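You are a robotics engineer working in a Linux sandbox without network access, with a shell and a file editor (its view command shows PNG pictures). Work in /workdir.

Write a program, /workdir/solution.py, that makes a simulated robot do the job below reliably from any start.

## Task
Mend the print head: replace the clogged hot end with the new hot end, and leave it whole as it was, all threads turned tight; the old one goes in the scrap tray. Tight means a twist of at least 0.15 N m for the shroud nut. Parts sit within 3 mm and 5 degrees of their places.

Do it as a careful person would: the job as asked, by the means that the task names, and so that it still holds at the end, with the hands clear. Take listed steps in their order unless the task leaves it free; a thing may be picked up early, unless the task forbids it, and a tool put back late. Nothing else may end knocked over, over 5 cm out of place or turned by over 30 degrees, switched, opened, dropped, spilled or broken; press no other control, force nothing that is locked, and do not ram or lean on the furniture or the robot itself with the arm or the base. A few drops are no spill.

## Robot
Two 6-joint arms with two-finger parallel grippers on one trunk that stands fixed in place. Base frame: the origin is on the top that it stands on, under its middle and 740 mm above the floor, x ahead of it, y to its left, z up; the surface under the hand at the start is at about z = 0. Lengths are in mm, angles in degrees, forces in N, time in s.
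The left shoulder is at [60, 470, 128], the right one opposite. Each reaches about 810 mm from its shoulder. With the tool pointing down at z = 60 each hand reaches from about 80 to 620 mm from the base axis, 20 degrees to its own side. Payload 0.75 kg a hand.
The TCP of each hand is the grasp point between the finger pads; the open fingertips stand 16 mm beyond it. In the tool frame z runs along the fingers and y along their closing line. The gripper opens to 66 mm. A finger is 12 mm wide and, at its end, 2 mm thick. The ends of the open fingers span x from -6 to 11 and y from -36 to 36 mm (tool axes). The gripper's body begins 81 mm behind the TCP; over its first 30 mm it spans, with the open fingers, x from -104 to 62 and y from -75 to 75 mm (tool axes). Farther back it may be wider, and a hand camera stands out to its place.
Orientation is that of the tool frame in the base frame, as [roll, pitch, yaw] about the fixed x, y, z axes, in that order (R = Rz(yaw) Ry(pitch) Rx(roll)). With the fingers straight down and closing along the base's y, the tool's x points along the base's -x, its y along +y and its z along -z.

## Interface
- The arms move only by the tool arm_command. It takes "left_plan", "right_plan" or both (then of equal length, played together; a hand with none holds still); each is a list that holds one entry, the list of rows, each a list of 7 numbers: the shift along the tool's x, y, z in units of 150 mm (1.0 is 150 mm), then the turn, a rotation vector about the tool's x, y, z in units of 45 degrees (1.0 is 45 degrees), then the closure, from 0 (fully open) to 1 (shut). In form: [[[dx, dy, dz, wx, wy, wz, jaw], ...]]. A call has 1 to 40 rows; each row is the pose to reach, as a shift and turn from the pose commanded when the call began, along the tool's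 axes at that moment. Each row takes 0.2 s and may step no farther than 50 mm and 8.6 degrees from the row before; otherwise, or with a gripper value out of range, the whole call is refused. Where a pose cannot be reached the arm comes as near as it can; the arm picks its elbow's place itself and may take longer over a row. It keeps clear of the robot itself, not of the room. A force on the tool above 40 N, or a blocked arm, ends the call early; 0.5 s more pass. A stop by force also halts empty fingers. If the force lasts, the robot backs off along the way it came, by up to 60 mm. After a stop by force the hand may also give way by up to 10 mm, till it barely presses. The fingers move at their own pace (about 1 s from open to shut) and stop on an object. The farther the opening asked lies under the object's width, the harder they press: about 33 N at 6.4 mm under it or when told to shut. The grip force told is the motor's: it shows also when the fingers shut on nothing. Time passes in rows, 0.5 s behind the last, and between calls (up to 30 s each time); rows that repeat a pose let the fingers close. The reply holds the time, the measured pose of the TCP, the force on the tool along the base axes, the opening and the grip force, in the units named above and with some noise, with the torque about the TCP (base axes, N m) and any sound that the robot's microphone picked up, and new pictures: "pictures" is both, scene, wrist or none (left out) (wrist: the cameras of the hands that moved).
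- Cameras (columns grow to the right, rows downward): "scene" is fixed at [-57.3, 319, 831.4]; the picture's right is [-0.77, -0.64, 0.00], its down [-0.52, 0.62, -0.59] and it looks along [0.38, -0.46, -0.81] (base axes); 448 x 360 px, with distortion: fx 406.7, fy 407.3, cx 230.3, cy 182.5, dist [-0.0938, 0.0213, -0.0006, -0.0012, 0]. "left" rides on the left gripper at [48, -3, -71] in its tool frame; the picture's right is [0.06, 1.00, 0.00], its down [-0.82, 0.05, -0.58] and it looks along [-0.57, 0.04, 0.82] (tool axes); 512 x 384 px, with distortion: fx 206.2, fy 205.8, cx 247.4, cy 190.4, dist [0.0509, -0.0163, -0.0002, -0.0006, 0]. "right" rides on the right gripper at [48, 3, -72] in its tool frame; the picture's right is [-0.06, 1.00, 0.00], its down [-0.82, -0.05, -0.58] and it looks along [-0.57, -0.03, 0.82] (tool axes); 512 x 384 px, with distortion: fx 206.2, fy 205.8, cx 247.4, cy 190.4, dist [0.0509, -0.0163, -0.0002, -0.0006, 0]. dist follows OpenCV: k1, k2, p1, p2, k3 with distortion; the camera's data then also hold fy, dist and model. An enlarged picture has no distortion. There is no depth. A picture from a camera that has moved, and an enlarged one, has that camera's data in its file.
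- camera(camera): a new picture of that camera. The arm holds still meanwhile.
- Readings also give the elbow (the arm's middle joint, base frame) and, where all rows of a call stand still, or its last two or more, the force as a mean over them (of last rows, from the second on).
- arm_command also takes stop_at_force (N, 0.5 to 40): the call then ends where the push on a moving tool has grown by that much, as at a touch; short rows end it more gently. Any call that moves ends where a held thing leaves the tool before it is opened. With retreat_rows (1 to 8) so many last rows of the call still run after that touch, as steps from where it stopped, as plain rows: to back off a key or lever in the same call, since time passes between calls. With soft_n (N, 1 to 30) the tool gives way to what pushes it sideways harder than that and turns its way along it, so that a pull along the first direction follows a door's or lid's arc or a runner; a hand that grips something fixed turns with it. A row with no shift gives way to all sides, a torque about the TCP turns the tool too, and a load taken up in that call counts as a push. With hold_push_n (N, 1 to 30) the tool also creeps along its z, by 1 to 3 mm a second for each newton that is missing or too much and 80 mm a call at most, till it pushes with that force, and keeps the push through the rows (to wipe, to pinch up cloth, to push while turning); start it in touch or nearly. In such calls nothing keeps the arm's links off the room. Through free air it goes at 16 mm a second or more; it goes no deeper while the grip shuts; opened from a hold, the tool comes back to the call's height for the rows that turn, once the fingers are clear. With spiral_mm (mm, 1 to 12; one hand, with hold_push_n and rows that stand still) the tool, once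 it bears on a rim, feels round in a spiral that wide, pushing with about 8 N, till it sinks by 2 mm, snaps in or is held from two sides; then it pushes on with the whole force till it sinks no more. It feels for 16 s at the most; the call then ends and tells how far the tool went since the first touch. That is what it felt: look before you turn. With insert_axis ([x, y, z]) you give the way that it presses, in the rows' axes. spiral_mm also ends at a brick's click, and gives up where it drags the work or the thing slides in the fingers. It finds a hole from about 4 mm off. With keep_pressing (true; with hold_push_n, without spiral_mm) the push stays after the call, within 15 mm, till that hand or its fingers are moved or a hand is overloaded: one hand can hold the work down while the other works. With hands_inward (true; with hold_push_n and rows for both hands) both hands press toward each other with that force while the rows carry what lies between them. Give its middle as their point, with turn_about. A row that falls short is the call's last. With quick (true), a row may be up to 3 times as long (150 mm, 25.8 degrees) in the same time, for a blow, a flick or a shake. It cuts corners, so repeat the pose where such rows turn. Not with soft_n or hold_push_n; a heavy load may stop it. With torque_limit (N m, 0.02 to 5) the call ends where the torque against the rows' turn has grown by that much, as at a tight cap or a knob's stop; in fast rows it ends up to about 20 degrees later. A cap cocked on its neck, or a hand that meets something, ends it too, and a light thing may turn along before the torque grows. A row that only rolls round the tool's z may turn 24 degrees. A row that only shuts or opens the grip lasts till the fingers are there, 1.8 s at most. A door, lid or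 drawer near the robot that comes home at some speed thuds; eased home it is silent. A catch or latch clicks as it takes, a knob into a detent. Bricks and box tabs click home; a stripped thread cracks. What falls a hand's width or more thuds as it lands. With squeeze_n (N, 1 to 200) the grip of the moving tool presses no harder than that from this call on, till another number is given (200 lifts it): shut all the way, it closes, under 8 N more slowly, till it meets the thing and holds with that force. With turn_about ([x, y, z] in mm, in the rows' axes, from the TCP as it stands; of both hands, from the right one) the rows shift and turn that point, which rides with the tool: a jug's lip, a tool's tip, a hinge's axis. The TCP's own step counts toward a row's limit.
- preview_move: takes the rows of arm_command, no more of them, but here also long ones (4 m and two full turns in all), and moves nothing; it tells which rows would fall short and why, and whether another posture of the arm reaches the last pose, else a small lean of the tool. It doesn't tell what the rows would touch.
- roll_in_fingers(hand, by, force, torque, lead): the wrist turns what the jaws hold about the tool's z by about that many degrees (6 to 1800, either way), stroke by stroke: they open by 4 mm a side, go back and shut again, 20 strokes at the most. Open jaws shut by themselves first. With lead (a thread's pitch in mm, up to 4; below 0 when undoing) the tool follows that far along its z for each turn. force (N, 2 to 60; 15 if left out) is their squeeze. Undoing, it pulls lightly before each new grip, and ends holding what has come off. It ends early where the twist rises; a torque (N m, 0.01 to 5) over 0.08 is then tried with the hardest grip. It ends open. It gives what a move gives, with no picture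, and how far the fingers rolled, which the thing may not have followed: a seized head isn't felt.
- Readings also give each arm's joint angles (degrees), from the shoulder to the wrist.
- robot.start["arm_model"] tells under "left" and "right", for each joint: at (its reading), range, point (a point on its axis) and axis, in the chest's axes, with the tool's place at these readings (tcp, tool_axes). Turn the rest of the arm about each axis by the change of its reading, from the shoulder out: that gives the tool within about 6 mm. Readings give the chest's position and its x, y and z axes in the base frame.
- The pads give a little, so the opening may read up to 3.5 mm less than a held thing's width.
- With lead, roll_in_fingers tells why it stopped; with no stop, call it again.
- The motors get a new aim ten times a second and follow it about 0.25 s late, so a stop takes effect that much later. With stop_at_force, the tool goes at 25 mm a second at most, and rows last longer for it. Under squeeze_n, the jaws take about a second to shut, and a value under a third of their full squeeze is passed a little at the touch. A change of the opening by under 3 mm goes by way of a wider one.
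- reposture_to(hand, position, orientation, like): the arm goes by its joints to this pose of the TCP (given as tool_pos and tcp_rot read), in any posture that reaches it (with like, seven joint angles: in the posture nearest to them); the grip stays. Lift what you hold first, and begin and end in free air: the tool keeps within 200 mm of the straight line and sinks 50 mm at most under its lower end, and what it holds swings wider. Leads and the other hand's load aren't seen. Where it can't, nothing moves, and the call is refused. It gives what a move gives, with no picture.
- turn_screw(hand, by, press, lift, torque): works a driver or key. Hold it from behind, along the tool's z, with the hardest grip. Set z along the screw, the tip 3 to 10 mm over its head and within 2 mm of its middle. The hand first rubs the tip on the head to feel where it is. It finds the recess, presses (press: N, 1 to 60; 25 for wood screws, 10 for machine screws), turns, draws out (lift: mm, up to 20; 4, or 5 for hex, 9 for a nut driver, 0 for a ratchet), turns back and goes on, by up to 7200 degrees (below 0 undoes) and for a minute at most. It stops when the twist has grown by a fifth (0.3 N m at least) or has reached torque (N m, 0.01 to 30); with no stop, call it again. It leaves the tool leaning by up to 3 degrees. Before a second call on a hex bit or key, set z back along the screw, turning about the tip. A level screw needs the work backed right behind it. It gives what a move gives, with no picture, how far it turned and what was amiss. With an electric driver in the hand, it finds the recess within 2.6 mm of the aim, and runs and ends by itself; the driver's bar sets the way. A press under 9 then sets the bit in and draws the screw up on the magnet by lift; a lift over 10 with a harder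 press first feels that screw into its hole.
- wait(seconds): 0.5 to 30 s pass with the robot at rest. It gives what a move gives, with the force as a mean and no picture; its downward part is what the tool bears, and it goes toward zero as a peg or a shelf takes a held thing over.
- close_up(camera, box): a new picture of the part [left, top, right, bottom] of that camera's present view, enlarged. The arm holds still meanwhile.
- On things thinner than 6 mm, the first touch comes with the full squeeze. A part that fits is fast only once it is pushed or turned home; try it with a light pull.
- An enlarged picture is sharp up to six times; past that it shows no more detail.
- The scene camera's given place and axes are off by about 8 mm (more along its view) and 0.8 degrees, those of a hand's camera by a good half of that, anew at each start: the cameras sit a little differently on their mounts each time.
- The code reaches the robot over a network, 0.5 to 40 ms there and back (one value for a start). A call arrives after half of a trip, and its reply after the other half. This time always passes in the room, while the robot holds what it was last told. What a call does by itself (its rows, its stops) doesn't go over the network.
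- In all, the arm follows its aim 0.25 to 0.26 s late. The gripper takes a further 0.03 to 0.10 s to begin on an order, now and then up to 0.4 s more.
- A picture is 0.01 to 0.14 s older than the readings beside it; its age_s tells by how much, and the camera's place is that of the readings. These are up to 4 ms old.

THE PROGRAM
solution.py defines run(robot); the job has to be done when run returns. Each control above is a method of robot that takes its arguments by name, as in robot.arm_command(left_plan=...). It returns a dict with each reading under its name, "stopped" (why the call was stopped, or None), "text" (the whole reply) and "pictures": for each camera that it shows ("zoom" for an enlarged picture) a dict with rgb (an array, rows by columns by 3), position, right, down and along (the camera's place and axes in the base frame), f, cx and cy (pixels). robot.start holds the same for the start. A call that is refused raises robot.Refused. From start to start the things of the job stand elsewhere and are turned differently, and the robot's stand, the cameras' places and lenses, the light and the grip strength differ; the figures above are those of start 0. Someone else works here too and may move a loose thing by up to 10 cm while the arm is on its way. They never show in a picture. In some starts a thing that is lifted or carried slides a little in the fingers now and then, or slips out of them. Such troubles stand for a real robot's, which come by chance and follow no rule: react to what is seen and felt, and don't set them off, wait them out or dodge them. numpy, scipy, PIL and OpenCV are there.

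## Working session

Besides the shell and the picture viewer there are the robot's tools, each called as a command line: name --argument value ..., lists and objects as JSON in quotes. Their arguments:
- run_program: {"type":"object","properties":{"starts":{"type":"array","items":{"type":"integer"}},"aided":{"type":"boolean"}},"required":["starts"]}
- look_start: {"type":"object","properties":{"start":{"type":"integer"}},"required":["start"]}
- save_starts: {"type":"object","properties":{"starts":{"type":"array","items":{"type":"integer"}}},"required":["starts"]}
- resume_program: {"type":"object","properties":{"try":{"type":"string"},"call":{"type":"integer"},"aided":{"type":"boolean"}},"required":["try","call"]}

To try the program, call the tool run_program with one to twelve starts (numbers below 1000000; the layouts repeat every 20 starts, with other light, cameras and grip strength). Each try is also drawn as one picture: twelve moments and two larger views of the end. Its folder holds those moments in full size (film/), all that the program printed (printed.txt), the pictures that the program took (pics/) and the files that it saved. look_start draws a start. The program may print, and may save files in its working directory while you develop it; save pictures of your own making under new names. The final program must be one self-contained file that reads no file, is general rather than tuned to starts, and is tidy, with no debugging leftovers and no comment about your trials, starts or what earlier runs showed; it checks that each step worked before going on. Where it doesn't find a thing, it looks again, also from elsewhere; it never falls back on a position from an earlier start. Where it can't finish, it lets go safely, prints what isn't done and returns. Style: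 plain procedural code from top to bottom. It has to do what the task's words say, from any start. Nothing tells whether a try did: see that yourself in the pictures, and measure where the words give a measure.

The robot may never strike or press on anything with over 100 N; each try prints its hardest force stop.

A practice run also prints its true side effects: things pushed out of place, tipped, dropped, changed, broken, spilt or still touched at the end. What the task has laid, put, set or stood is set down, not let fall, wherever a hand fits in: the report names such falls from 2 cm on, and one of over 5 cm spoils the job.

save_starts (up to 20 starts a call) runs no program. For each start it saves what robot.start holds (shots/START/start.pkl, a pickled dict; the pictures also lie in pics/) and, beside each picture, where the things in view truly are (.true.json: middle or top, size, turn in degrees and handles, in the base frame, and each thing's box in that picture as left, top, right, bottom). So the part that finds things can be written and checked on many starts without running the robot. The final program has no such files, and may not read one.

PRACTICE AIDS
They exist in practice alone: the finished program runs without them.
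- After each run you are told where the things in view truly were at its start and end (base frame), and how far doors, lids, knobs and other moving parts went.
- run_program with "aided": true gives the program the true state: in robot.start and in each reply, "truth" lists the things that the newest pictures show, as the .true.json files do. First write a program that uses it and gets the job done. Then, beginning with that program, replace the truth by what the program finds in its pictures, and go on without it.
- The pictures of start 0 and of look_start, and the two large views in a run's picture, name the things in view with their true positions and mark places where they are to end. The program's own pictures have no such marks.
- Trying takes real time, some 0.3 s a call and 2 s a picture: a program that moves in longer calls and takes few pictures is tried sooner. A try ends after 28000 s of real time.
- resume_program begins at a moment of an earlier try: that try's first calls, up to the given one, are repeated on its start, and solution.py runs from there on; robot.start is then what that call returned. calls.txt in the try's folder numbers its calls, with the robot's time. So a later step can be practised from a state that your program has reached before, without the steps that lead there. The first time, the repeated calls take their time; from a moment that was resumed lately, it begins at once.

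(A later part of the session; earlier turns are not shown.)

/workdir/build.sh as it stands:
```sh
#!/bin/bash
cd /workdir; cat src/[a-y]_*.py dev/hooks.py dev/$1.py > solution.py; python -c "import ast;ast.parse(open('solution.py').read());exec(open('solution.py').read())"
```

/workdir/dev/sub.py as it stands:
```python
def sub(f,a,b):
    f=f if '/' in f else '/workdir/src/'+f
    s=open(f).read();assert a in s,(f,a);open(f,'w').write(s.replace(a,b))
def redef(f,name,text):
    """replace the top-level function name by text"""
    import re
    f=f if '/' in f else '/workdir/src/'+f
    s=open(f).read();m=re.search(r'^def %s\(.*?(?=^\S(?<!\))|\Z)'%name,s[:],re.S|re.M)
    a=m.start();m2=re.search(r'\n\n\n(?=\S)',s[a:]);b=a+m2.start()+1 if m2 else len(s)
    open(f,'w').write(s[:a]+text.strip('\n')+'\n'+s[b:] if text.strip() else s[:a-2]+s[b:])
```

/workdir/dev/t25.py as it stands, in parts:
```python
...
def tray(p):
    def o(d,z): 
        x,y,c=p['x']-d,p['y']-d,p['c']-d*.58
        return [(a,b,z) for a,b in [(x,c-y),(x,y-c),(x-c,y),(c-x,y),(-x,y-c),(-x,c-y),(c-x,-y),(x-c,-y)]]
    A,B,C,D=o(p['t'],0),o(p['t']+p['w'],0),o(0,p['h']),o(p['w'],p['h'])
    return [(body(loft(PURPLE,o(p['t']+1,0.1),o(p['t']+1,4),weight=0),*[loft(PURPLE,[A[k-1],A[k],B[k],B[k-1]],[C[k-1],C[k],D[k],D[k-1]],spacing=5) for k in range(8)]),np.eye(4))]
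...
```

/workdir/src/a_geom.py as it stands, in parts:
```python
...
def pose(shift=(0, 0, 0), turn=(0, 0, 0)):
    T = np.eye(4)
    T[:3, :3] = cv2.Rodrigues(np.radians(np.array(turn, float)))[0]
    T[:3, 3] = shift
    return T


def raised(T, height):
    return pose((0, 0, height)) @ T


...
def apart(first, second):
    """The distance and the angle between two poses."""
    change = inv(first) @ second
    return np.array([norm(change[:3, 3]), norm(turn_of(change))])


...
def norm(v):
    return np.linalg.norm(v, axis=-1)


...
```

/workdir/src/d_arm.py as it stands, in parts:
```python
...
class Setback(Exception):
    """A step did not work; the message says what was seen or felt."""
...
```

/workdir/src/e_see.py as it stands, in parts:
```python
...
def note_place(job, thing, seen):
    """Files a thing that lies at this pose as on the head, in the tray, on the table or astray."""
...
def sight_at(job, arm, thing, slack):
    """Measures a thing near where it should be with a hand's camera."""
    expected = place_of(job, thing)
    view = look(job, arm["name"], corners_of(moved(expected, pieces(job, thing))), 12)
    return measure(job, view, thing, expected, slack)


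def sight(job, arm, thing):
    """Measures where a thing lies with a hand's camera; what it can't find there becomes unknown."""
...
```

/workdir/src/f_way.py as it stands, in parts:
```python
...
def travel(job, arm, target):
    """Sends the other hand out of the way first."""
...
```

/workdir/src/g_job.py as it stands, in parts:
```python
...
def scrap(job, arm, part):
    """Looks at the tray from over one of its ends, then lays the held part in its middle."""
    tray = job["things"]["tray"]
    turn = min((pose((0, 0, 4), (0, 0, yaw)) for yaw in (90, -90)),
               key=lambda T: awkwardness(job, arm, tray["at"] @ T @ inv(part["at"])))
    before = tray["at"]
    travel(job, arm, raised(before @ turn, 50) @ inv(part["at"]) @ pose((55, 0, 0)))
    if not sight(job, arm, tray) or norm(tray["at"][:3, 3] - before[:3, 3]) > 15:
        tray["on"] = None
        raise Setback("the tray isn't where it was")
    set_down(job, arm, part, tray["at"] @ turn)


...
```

View /workdir/dev/m1.png

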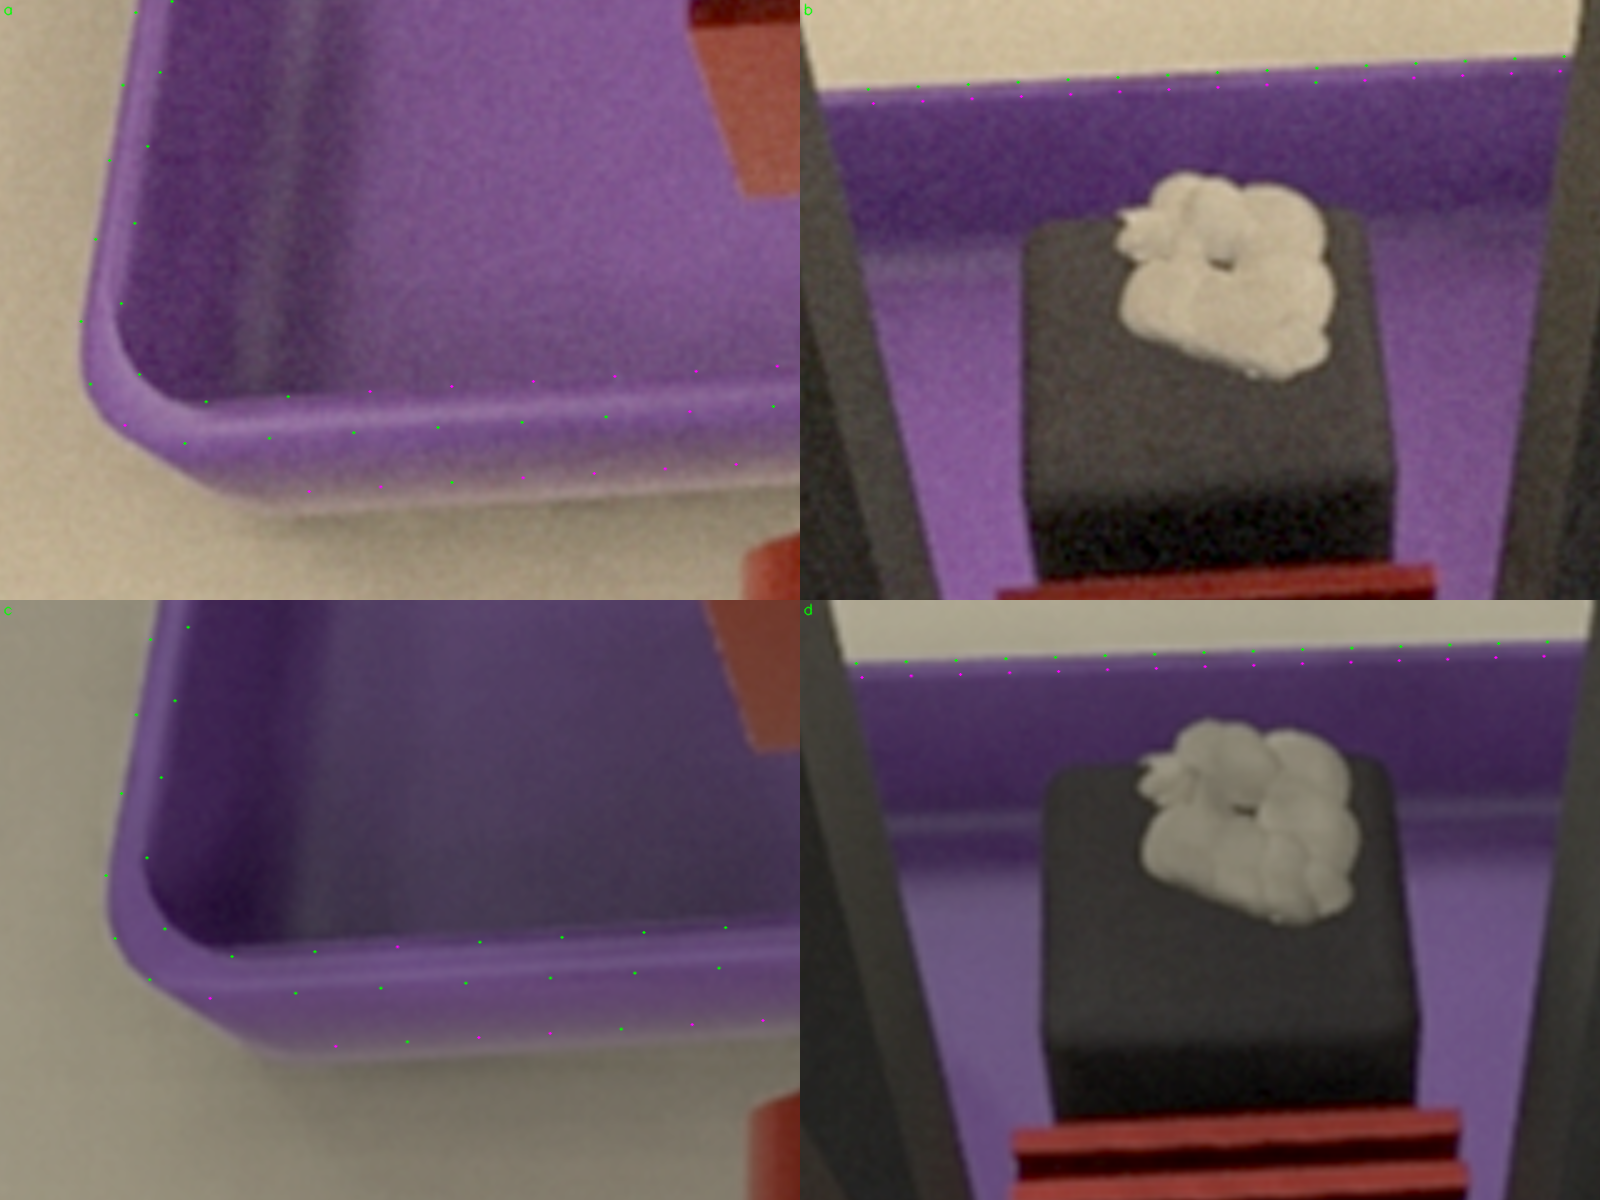

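```bash
cd /workdir; python - <<'EOF'
import sys;sys.path.insert(0,'dev')
from sub import sub
sub('g_job.py','''    before = tray["at"]
    travel(job, arm, raised(before @ turn, 50) @ inv(part["at"]) @ pose((55, 0, 0)))
    if not sight(job, arm, tray) or norm(tray["at"][:3, 3] - before[:3, 3]) > 15:
        tray["on"] = None
        raise Setback("the tray isn't where it was")
''','''    travel(job, arm, raised(tray["at"] @ turn, 50) @ inv(part["at"]) @ pose((55, 0, 0)))
    seen, _ = sight_at(job, arm, tray, [3, 3, 3, 1, 1, 8])
    if seen is None or apart(tray["at"], seen)[0] > 15:
        tray["on"] = None
        raise Setback("the tray isn't where it was")
    note_place(job, tray, seen)
''')
EOF
cat dev/sum.sh; dev/sum.sh 032 2>&1 | cut -c1-200 | head -120
```

```text
#!/bin/bash
for d in /workdir/runs/$1_*; do echo "== $d"; grep -h "PRINT\|STOP\|SOUND\|Traceback\|Error\| mount \| lower \| tighten \|twist_held" $d/notes.txt | grep -v "torque grew" | cut -c1-${2:-150}; done
== /workdir/runs/032_start100
[222 455s] PRINT Setback: the tray isn't where it was.
[284 568s] lower new hot end -0.1
[288 572s] mount === left new hot end on head [ 0.3 -0.5 -0.2] [-0.2  0.1  0. ]
[311 616s] lower clamp 0.4
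[315 619s] mount === left clamp on head [ 0.7 -0.1  0. ] [0.2 0.3 0. ]
[343 662s] lower fan -0.2
[347 666s] mount === left fan on head [ 0.5 -0.3  0.3] [ 0.  0. -0.]
[372 712s] lower shroud 1.5
[376 716s] mount === left shroud on head [ 0.9 -0.4  0. ] [ 0.  -1.3  0.3]
[396 748s] lower left nut 0.1
[400 752s] mount === left left nut on head [0.6 0.1 5.6] [ 0.   0.3 78.2]
[459 857s] tighten === left left nut on head [ 0.4  0.1 -0.1] [ 0.3  0.3 51.1]
[482 894s] lower right nut -0.2
[486 898s] mount === left right nut on head [0.1 0.2 5.5] [ -0.2   0.2 -61.7]
[538 1001s] tighten === left right nut on head [ 0.5 -0.4  0.4] [  0.2   0.6 -22. ]
[552 1051s] PRINT The print head is mended.
== /workdir/runs/032_start101
[246 479s] lower new hot end -0.0
[250 482s] mount === left new hot end on head [ 0.1 -0.4  0.3] [-0.2 -0.1  0. ]
[254 489s] PRINT Setback: the clamp lies elsewhere now.
[283 539s] lower clamp 0.7
[287 543s] mount === left clamp on head [ 0.1  0.  -0. ] [ 0.4  0.1 -0. ]
[319 588s] lower fan 0.2
[323 591s] mount === left fan on head [ 0.1 -0.4  0.4] [ 0.   0.  -0.3]
[349 634s] lower shroud 0.1
[353 638s] mount === left shroud on head [ 0.6 -0.7  0.2] [ 0.1 -1.   0. ]
[378 675s] lower left nut 0.4
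[382 678s] mount === left left nut on head [ 0.5 -0.2  6.1] [ 0.   0.1 72.9]
[436 778s] tighten === left left nut on head [ 0.4 -0.2  0.5] [ 0.4  0.1 48.2]
[461 817s] lower right nut 0.3
[465 820s] mount === left right nut on head [0.  0.1 5.8] [ -0.    0.1 -62.5]
[517 916s] tighten === left right nut on head [ 0.3 -0.2  0.7] [ -0.    0.2 -89.8]
[531 968s] PRINT The print head is mended.
== /workdir/runs/032_start102
[270 514s] lower new hot end -0.4
[274 516s] mount === left new hot end on head [-0.5 -0.3 -0.2] [-0.1  0.1 -0.4]
[301 564s] lower clamp 0.6
[305 567s] mount === left clamp on head [ 0.1 -0.5  0.2] [ 0.8  0.1 -0.2]
[336 611s] lower fan 0.0
[340 614s] mount === left fan on head [-0.1 -0.3  0.1] [-0.2 -0.  -0.2]
[361 649s] lower shroud 0.2
[365 652s] mount === left shroud on head [ 0.3 -0.8  0.1] [-0.1 -1.1  0.5]
[387 686s] lower left nut 0.1
[391 689s] mount === left left nut on head [ 0.2 -0.1  5.9] [  0.1  -0.  112.6]
[441 786s] tighten === left left nut on head [ 0.  -0.1  0.3] [ 0.2 -0.  86.8]
[466 825s] lower right nut 0.1
[470 828s] mount === left right nut on head [-0.1  0.6  5.7] [  0.1   0.3 -71. ]
[533 937s] tighten === left right nut on head [ 0.1 -0.2  0.6] [  -0.1    0.2 -118.1]
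[547 988s] PRINT The print head is mended.
== /workdir/runs/032_start103
[217 442s] PRINT Setback: the tray isn't where it was.
[261 516s] lower new hot end -0.3
[265 519s] mount === left new hot end on head [ 0.5 -0.4  0.2] [-0.2 -0.2  0.3]
[289 564s] lower clamp 0.8
[293 567s] mount === left clamp on head [ 0.2 -0.2 -0.1] [-0.   0.  -0.1]
[323 610s] lower fan -0.1
[327 614s] mount === left fan on head [ 0.1 -0.5  0.2] [-0.1  0.   0. ]
[347 651s] lower shroud -0.3
[351 654s] mount === left shroud on head [ 0.3 -0.7 -0. ] [-0.  -1.   0.3]
[373 689s] lower left nut 0.3
[377 692s] mount === left left nut on head [-0.2 -0.1  5.9] [  0.1  -0.1 112.6]
[437 804s] tighten === left left nut on head [-0.  -0.   0.1] [ 0.3 -0.1 85.4]
[458 838s] lower right nut -0.1
[462 842s] mount === left right nut on head [-0.  -0.2  5.6] [  -0.1    0.1 -113.9]
[513 943s] tighten === left right nut on head [ 0.  -0.1  0.4] [  -0.1    0.2 -141.3]
[527 997s] PRINT The print head is mended.
== /workdir/runs/032_start104
[227 435s] PRINT Setback: the tray isn't where it was.
[271 512s] lower new hot end -0.5
[275 515s] mount === left new hot end on head [ 0.3 -0.5 -0.5] [-0.   0.  -0.1]
[302 565s] lower clamp -0.1
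[306 568s] mount === left clamp on head [ 0.3 -0.5 -0. ] [ 0.3 -0.   0. ]
[336 611s] lower fan -0.2
[340 614s] mount === left fan on head [ 0.6 -0.7  0.1] [ 0.1  0.  -0.1]
[367 659s] lower shroud 0.2
[371 662s] mount === left shroud on head [ 0.3 -0.6 -0.2] [ 0.2 -1.  -0.1]
[390 692s] lower left nut 0.6
[394 695s] mount === left left nut on head [ 0.4 -0.3  5.9] [ -0.2  -0.  127.8]
[444 790s] tighten === left left nut on head [ 0.1 -0.5  0.1] [  0.5  -0.1 102.5]
[468 828s] lower right nut -0.1
[472 831s] mount === left right nut on head [ 0.1 -0.4  5.7] [  -0.3    0.3 -145.9]
[525 930s] tighten === left right nut on head [ 0.3 -0.5  0.3] [  -0.1    0.4 -175.5]
[539 983s] PRINT The print head is mended.
== /workdir/runs/032_start105
[181 372s] STOP arm_command stopped in row 8 (left hand): the held thing left the tool; the commanded pose is now the measured one
[181 372s] PRINT Setback: stopped in row 8 (left hand): the held thing left the tool; the commanded pose is now the measured one.
[277 511s] lower new hot end 0.3
[281 514s] mount === right new hot end on head [0.4 0.5 0.1] [ 0.4 -0.1  0. ]
[310 573s] lower clamp -0.1
[314 576s] mount === left clamp on head [ 0.4 -0.5 -0.9] [-0.7 -0.1 -0.6]
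[338 612s] lower fan 0.1
[342 616s] mount === left fan on head [ 0.2 -0.4  0.1] [-0.1  0.   0. ]
[366 657s] lower shroud 0.3
[370 660s] mount === left shroud on head [ 0.2 -0.7 -0.2] [-0.2 -1.1  0.3]
[394 702s] lower left nut 1.1
[398 705s] mount === left left nut on head [0.4 0.1 6.3] [   0.2   -0.2 -168.4]
[457 814s] tighten === left left nut on head [-0.   0.1  0.1] [ -0.1  -0.2 164.9]
[481 852s] lower right nut 0.2
[485 855s] mount === left right nut on head [ 0.1 -0.2  5.6] [ -0.2  -0.1 -79.9]
[540 958s] tighten === left right nut on head [ 0.  -0.4  0.5] [  -0.     0.2 -167.8]
[556 1015s] PRINT The print head is mended.
== /workdir/runs/032_start106
[277 541s] lower new hot end -0.3
[281 544s] mount === left new hot end on head [ 0.3 -0.4  0.1] [-0.2 -0.1 -0.1]
[307 592s] lower clamp 0.3
[311 595s] mount === left clamp on head [ 0.4 -0.3  0.4] [ 0.7 -0.5  0.2]
[330 622s] lower fan -0.1
[334 625s] mount === left fan on head [ 0.1 -0.4  0.2] [-0.1 -0.   0. ]
[358 666s] lower shroud -0.6
[362 669s] mount === left shroud on head [ 0.5 -0.5 -0.1] [-0.1 -1.1  0.2]
[384 703s] lower left nut 0.8
[388 706s] mount === left left nut on head [ 0.2 -0.6  5.9] [  -0.1   -0.  -154.7]
[440 807s] tighten === left left nut on head [ 0.1 -0.1  0.1] [  0.2  -0.1 163. ]
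[465 847s] lower right nut -0.0
[469 850s] mount === left right nut on head [0.7 0.2 5.6] [  0.1  -0.1 -71.9]
[519 945s] tighten === left right nut on head [ 0.1 -0.1  0.4] [   0.2    0.2 -105.6]
[533 997s] PRINT The print head is mended.
== /workdir/runs/032_start107
[271 512s] lower new hot end -0.1
```

View /workdir/runs/032_start105/film.png

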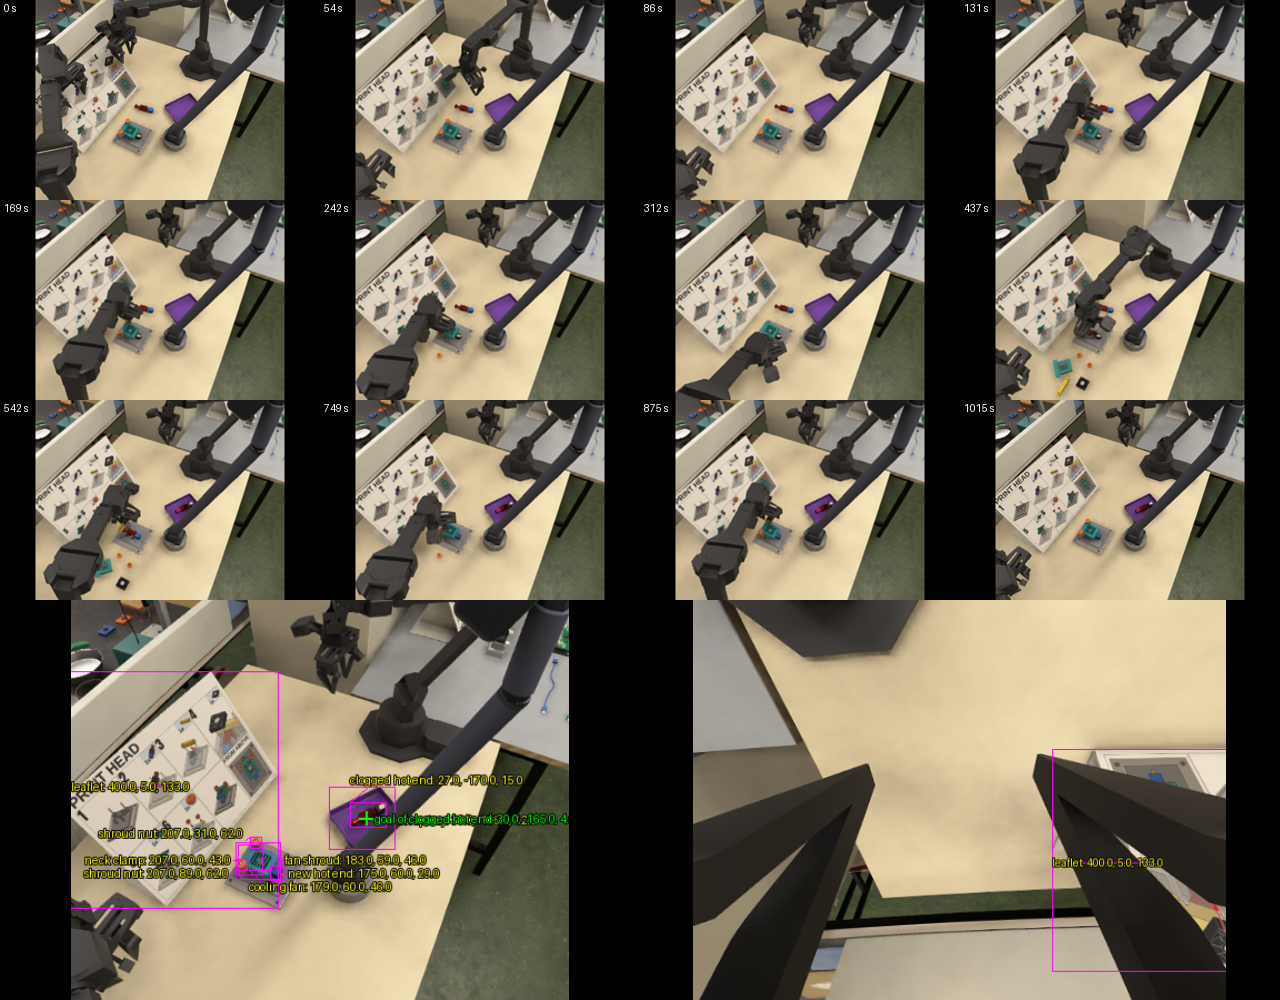

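```bash
cd /workdir; for d in runs/032_*; do echo "== $(basename $d)"; grep -B1 "roll -20 " $d/notes.txt | grep -v "^--\|settle" | sed -e 's/\[[-0-9. ]*\] \[[-0-9. ]*\] F\[[^]]*\]//' -e 's/STOP arm_command stopped in //' | cut -c1-130; done
```

```text
== 032_start100
[442 835s] measure #126 head(table) 0.9 -> [-0.2  0.   0.2] [-0.2 -0.3 -0.1]
[443 842s] roll -20 q6 147.6  T[0.06, 0.02, 0.2] op 20.5 ff 33.2
[450 850s] row 10 (left hand): the torque grew by the amount asked; the commanded pose is now the measured one
[450 850s] roll -20 q6 160.5  T[0.07, -0.16, -0.03] op 20.7 ff 33.0
[456 856s] row 5 (left hand): the torque grew by the amount asked; the commanded pose is now the measured one
[456 856s] roll -20 q6 163.5  T[-0.03, -0.05, 0.02] op 20.5 ff 32.8
[529 993s] row 15 (left hand): the torque grew by the amount asked; the commanded pose is now the measured one
[529 993s] roll -20 q6 151.3  T[-0.05, -0.15, -0.03] op 20.5 ff 32.6
[535 1000s] row 11 (left hand): the torque grew by the amount asked; the commanded pose is now the measured one
[535 1000s] roll -20 q6 157.2  T[-0.14, -0.03, -0.05] op 20.5 ff 33.7
== 032_start101
[427 772s] row 18 (left hand): the torque grew by the amount asked; the commanded pose is now the measured one
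[427 772s] roll -20 q6 149.1  T[-0.18, 0.11, -0.08] op 20.9 ff 33.3
[433 777s] row 5 (left hand): the torque grew by the amount asked; the commanded pose is now the measured one
[433 777s] roll -20 q6 163.8  T[-0.14, -0.03, 0.0] op 20.5 ff 32.8
[504 899s] measure #136 head(table) 0.85 -> [ 0.3  0.1 -0.3] [0.1 0.1 0. ]
[505 906s] roll -20 q6 147.2  T[0.12, 0.06, 0.22] op 20.9 ff 32.9
[514 915s] row 6 (left hand): the torque grew by the amount asked; the commanded pose is now the measured one
[514 915s] roll -20 q6 163.3  T[-0.05, -0.23, -0.02] op 20.5 ff 33.0
== 032_start102
[431 773s] measure #122 head(table) 0.94 -> [-0.1  0.1  0.7] [-0.1  0.2  0.1]
[432 780s] roll -20 q6 148.0  T[0.02, 0.08, 0.28] op 20.8 ff 33.1
[438 785s] row 6 (left hand): the torque grew by the amount asked; the commanded pose is now the measured one
[438 785s] roll -20 q6 163.5  T[-0.13, 0.03, -0.02] op 20.5 ff 32.7
[517 916s] measure #140 head(table) 0.85 -> [ 0.3 -0.1 -0. ] [ 0.  -0.1 -0. ]
[518 922s] roll -20 q6 147.3  T[-0.15, 0.05, 0.3] op 20.5 ff 32.7
[524 930s] row 10 (left hand): the torque grew by the amount asked; the commanded pose is now the measured one
[524 930s] roll -20 q6 159.4  T[0.17, 0.26, -0.09] op 20.5 ff 33.1
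[530 936s] row 10 (left hand): the torque grew by the amount asked; the commanded pose is now the measured one
[530 936s] roll -20 q6 159.2  T[0.16, -0.01, -0.07] op 20.5 ff 33.2
== 032_start103
[419 779s] measure #123 head(table) 0.94 -> [ 0.1  0.2 -0.1] [ 0.2 -0.1 -0.1]
[420 785s] roll -20 q6 146.9  T[-0.08, 0.06, 0.13] op 20.8 ff 29.3
[428 795s] row 12 (left hand): the torque grew by the amount asked; the commanded pose is now the measured one
[428 795s] roll -20 q6 158.1  T[0.1, 0.1, -0.13] op 20.8 ff 29.4
[434 803s] row 11 (left hand): the torque grew by the amount asked; the commanded pose is now the measured one
[434 803s] roll -20 q6 157.7  T[0.07, 0.15, -0.12] op 20.8 ff 29.6
[497 917s] measure #143 head(table) 0.84 -> [ 0.1  0.3 -0.2] [-0.   0.2 -0.5]
[498 924s] roll -20 q6 147.1  T[-0.07, -0.19, 0.16] op 20.5 ff 29.1
[504 935s] roll -20 q6 146.7  T[0.14, 0.13, 0.06] op 20.8 ff 28.7
[510 942s] row 10 (left hand): the torque grew by the amount asked; the commanded pose is now the measured one
[510 942s] roll -20 q6 159.4  T[-0.1, 0.14, 0.0] op 20.8 ff 28.9
== 032_start104
[434 776s] measure #122 head(table) 0.85 -> [ 0.1 -0.3  0.5] [-0.2 -0.   0. ]
[435 783s] roll -20 q6 147.6  T[0.04, -0.05, 0.14] op 20.9 ff 28.7
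[441 789s] row 7 (left hand): the torque grew by the amount asked; the commanded pose is now the measured one
[441 789s] roll -20 q6 162.0  T[-0.09, -0.17, -0.08] op 20.7 ff 28.3
[509 909s] measure #140 head(table) 0.8 -> [-0.  -0.1 -0. ] [-0.2 -0.1 -0.1]
[510 914s] roll -20 q6 146.1  T[-0.21, -0.06, 0.18] op 20.5 ff 29.3
[516 922s] row 12 (left hand): the torque grew by the amount asked; the commanded pose is now the measured one
[516 922s] roll -20 q6 156.1  T[-0.15, -0.25, -0.01] op 20.9 ff 29.6
[522 929s] row 8 (left hand): the torque grew by the amount asked; the commanded pose is now the measured one
[522 929s] roll -20 q6 160.2  T[-0.08, -0.19, 0.01] op 20.5 ff 29.5
== 032_start105
[439 789s] measure #126 head(table) 0.92 -> [ 0.1 -0.   0.5] [ 0.3 -0.  -0.1]
[440 795s] roll -20 q6 147.1  T[-0.08, -0.11, 0.19] op 20.6 ff 31.8
[448 805s] row 12 (left hand): the torque grew by the amount asked; the commanded pose is now the measured one
[448 805s] roll -20 q6 157.5  T[-0.04, 0.14, -0.08] op 20.7 ff 32.1
[454 813s] row 10 (left hand): the torque grew by the amount asked; the commanded pose is now the measured one
[454 813s] roll -20 q6 159.0  T[-0.08, 0.08, -0.07] op 20.6 ff 31.9
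[524 936s] measure #146 head(table) 0.84 -> [0.3 0.4 0.1] [-0.2  0.1 -0.3]
[525 942s] roll -20 q6 147.1  T[-0.13, -0.17, 0.18] op 20.8 ff 31.8
[531 951s] roll -20 q6 147.5  T[0.13, 0.07, 0.22] op 20.5 ff 31.3
[537 957s] row 6 (left hand): the torque grew by the amount asked; the commanded pose is now the measured one
[537 957s] roll -20 q6 162.8  T[-0.14, -0.16, 0.0] op 20.5 ff 32.0
== 032_start106
[426 794s] row 18 (left hand): the torque grew by the amount asked; the commanded pose is now the measured one
[426 794s] roll -20 q6 149.2  T[-0.09, -0.07, -0.08] op 20.5 ff 32.9
[437 806s] row 6 (left hand): the torque grew by the amount asked; the commanded pose is now the measured one
[437 806s] roll -20 q6 163.5  T[-0.11, -0.15, -0.01] op 20.3 ff 33.0
[503 921s] measure #139 head(table) 0.85 -> [ 0.3  0.6 -0.1] [-0.2  0.2 -0.2]
[504 928s] roll -20 q6 147.8  T[0.06, 0.02, 0.17] op 20.9 ff 32.9
[510 935s] row 13 (left hand): the torque grew by the amount asked; the commanded pose is now the measured one
[510 935s] roll -20 q6 155.6  T[-0.04, 0.1, -0.13] op 20.5 ff 33.1
[516 944s] row 16 (left hand): the torque grew by the amount asked; the commanded pose is now the measured one
[516 944s] roll -20 q6 151.5  T[-0.21, -0.23, 0.01] op 20.5 ff 32.4
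== 032_start107
[443 792s] row 17 (left hand): the torque grew by the amount asked; the commanded pose is now the measured one
[443 792s] roll -20 q6 150.8  T[-0.18, -0.08, -0.14] op 20.8 ff 31.3
[450 800s] row 9 (left hand): the torque grew by the amount asked; the commanded pose is now the measured one
[450 800s] roll -20 q6 158.9  T[-0.12, -0.17, -0.05] op 20.5 ff 30.4
[520 928s] measure #138 head(table) 0.85 -> [0.4 0.1 0.1] [ 0.2 -0.  -0.1]
[521 933s] roll -20 q6 147.3  T[-0.15, -0.19, 0.17] op 20.8 ff 31.4
[527 943s] roll -20 q6 148.0  T[0.1, 0.23, 0.29] op 20.5 ff 30.8
[533 949s] row 5 (left hand): the torque grew by the amount asked; the commanded pose is now the measured one
[533 949s] roll -20 q6 163.8  T[0.18, 0.22, -0.03] op 20.5 ff 31.3
== 032_start108
[595 1089s] measure #195 head(table) 0.92 -> [ 0.1  0.1 -0. ] [ 0.3 -0.3  0. ]
[596 1096s] roll -20 q6 147.3  T[0.02, 0.06, 0.25] op 20.6 ff 32.7
[604 1107s] roll -20 q6 148.6  T[-0.14, -0.08, 0.21] op 20.5 ff 32.8
[610 1112s] row 5 (left hand): the torque grew by the amount asked; the commanded pose is now the measured one
[610 1112s] roll -20 q6 164.8  T[-0.17, 0.01, -0.11] op 20.5 ff 33.1
[677 1227s] measure #215 head(table) 0.85 -> [-0.3 -0.   0.2] [ 0.1 -0.  -0.1]
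[678 1234s] roll -20 q6 146.3  T[0.12, 0.12, 0.19] op 20.5 ff 32.9
[686 1245s] row 13 (left hand): the torque grew by the amount asked; the commanded pose is now the measured one
[686 1245s] roll -20 q6 154.0  T[0.08, 0.1, 0.0] op 20.6 ff 32.7
[693 1254s] row 10 (left hand): the torque grew by the amount asked; the commanded pose is now the measured one
[693 1254s] roll -20 q6 156.7  T[-0.12, -0.13, -0.18] op 20.6 ff 33.1
== 032_start109
[421 779s] measure #119 head(table) 0.87 -> [0. 0. 0.] [ 0.4 -0.2  0. ]
[422 786s] roll -20 q6 147.2  T[-0.06, -0.16, 0.14] op 20.6 ff 32.7
[431 797s] row 13 (left hand): the torque grew by the amount asked; the commanded pose is now the measured one
[431 797s] roll -20 q6 155.8  T[-0.03, -0.16, -0.11] op 20.6 ff 33.0
[437 805s] row 13 (left hand): the torque grew by the amount asked; the commanded pose is now the measured one
[437 805s] roll -20 q6 155.1  T[-0.09, -0.15, -0.17] op 20.6 ff 33.0
[511 931s] measure #139 head(table) 0.83 -> [-0.5 -0.2 -0.1] [0.1 0.1 0.1]
[512 936s] roll -20 q6 147.2  T[-0.09, -0.1, 0.15] op 20.8 ff 33.6
[518 946s] roll -20 q6 148.3  T[-0.01, -0.03, 0.26] op 20.6 ff 33.2
[524 952s] row 7 (left hand): the torque grew by the amount asked; the commanded pose is now the measured one
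[524 952s] roll -20 q6 162.1  T[-0.14, -0.17, -0.02] op 20.5 ff 33.2
== 032_start110
[424 755s] measure #118 head(table) 0.9 -> [-0.2 -0.3  0.5] [ 0.1  0.5 -0.1]
[425 761s] roll -20 q6 147.3  T[0.11, -0.08, 0.17] op 20.9 ff 24.6
[431 770s] roll -20 q6 147.6  T[-0.08, -0.15, 0.26] op 20.6 ff 24.6
[437 779s] roll -20 q6 147.2  T[0.14, 0.05, 0.23] op 20.6 ff 24.8
[443 784s] row 5 (left hand): the torque grew by the amount asked; the commanded pose is now the measured one
[443 784s] roll -20 q6 163.9  T[-0.13, -0.11, -0.05] op 20.6 ff 24.5
[507 897s] measure #140 head(table) 0.83 -> [ 0.4 -0.3 -0.2] [-0.   0.2 -0. ]
[508 904s] roll -20 q6 147.1  T[0.15, 0.12, 0.2] op 20.6 ff 25.1
[514 913s] roll -20 q6 146.7  T[-0.12, -0.14, 0.11] op 20.6 ff 25.0
[521 919s] row 5 (left hand): the torque grew by the amount asked; the commanded pose is now the measured one
[521 919s] roll -20 q6 165.2  T[0.13, 0.16, -0.06] op 20.9 ff 24.8
== 032_start111
[449 832s] measure #125 head(table) 0.89 -> [-0.1 -0.   0.1] [ 0.  -0.2 -0. ]
[450 839s] roll -20 q6 147.1  T[0.14, 0.01, 0.11] op 20.7 ff 29.2
[456 846s] row 13 (left hand): the torque grew by the amount asked; the commanded pose is now the measured one
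[456 846s] roll -20 q6 155.6  T[0.0, 0.04, -0.05] op 20.7 ff 29.1
[462 855s] row 14 (left hand): the torque grew by the amount asked; the commanded pose is now the measured one
[462 855s] roll -20 q6 154.2  T[-0.02, -0.13, -0.08] op 20.7 ff 28.6
[536 982s] measure #145 head(table) 0.84 -> [-0.1  0.2 -0.2] [-0.1 -0.1 -0.2]
[537 988s] roll -20 q6 146.8  T[0.19, 0.14, 0.21] op 20.7 ff 29.4
[543 999s] roll -20 q6 147.9  T[0.09, 0.09, 0.26] op 20.7 ff 29.0
[550 1010s] roll -20 q6 148.4  T[-0.05, -0.01, 0.26] op 20.7 ff 29.2
[556 1014s] row 5 (left hand): the torque grew by the amount asked; the commanded pose is now the measured one
[556 1014s] roll -20 q6 164.5  T[-0.13, -0.05, -0.15] op 20.4 ff 28.9
```

```bash
cd /workdir; ./build.sh x6
```

```text
(no output)
```

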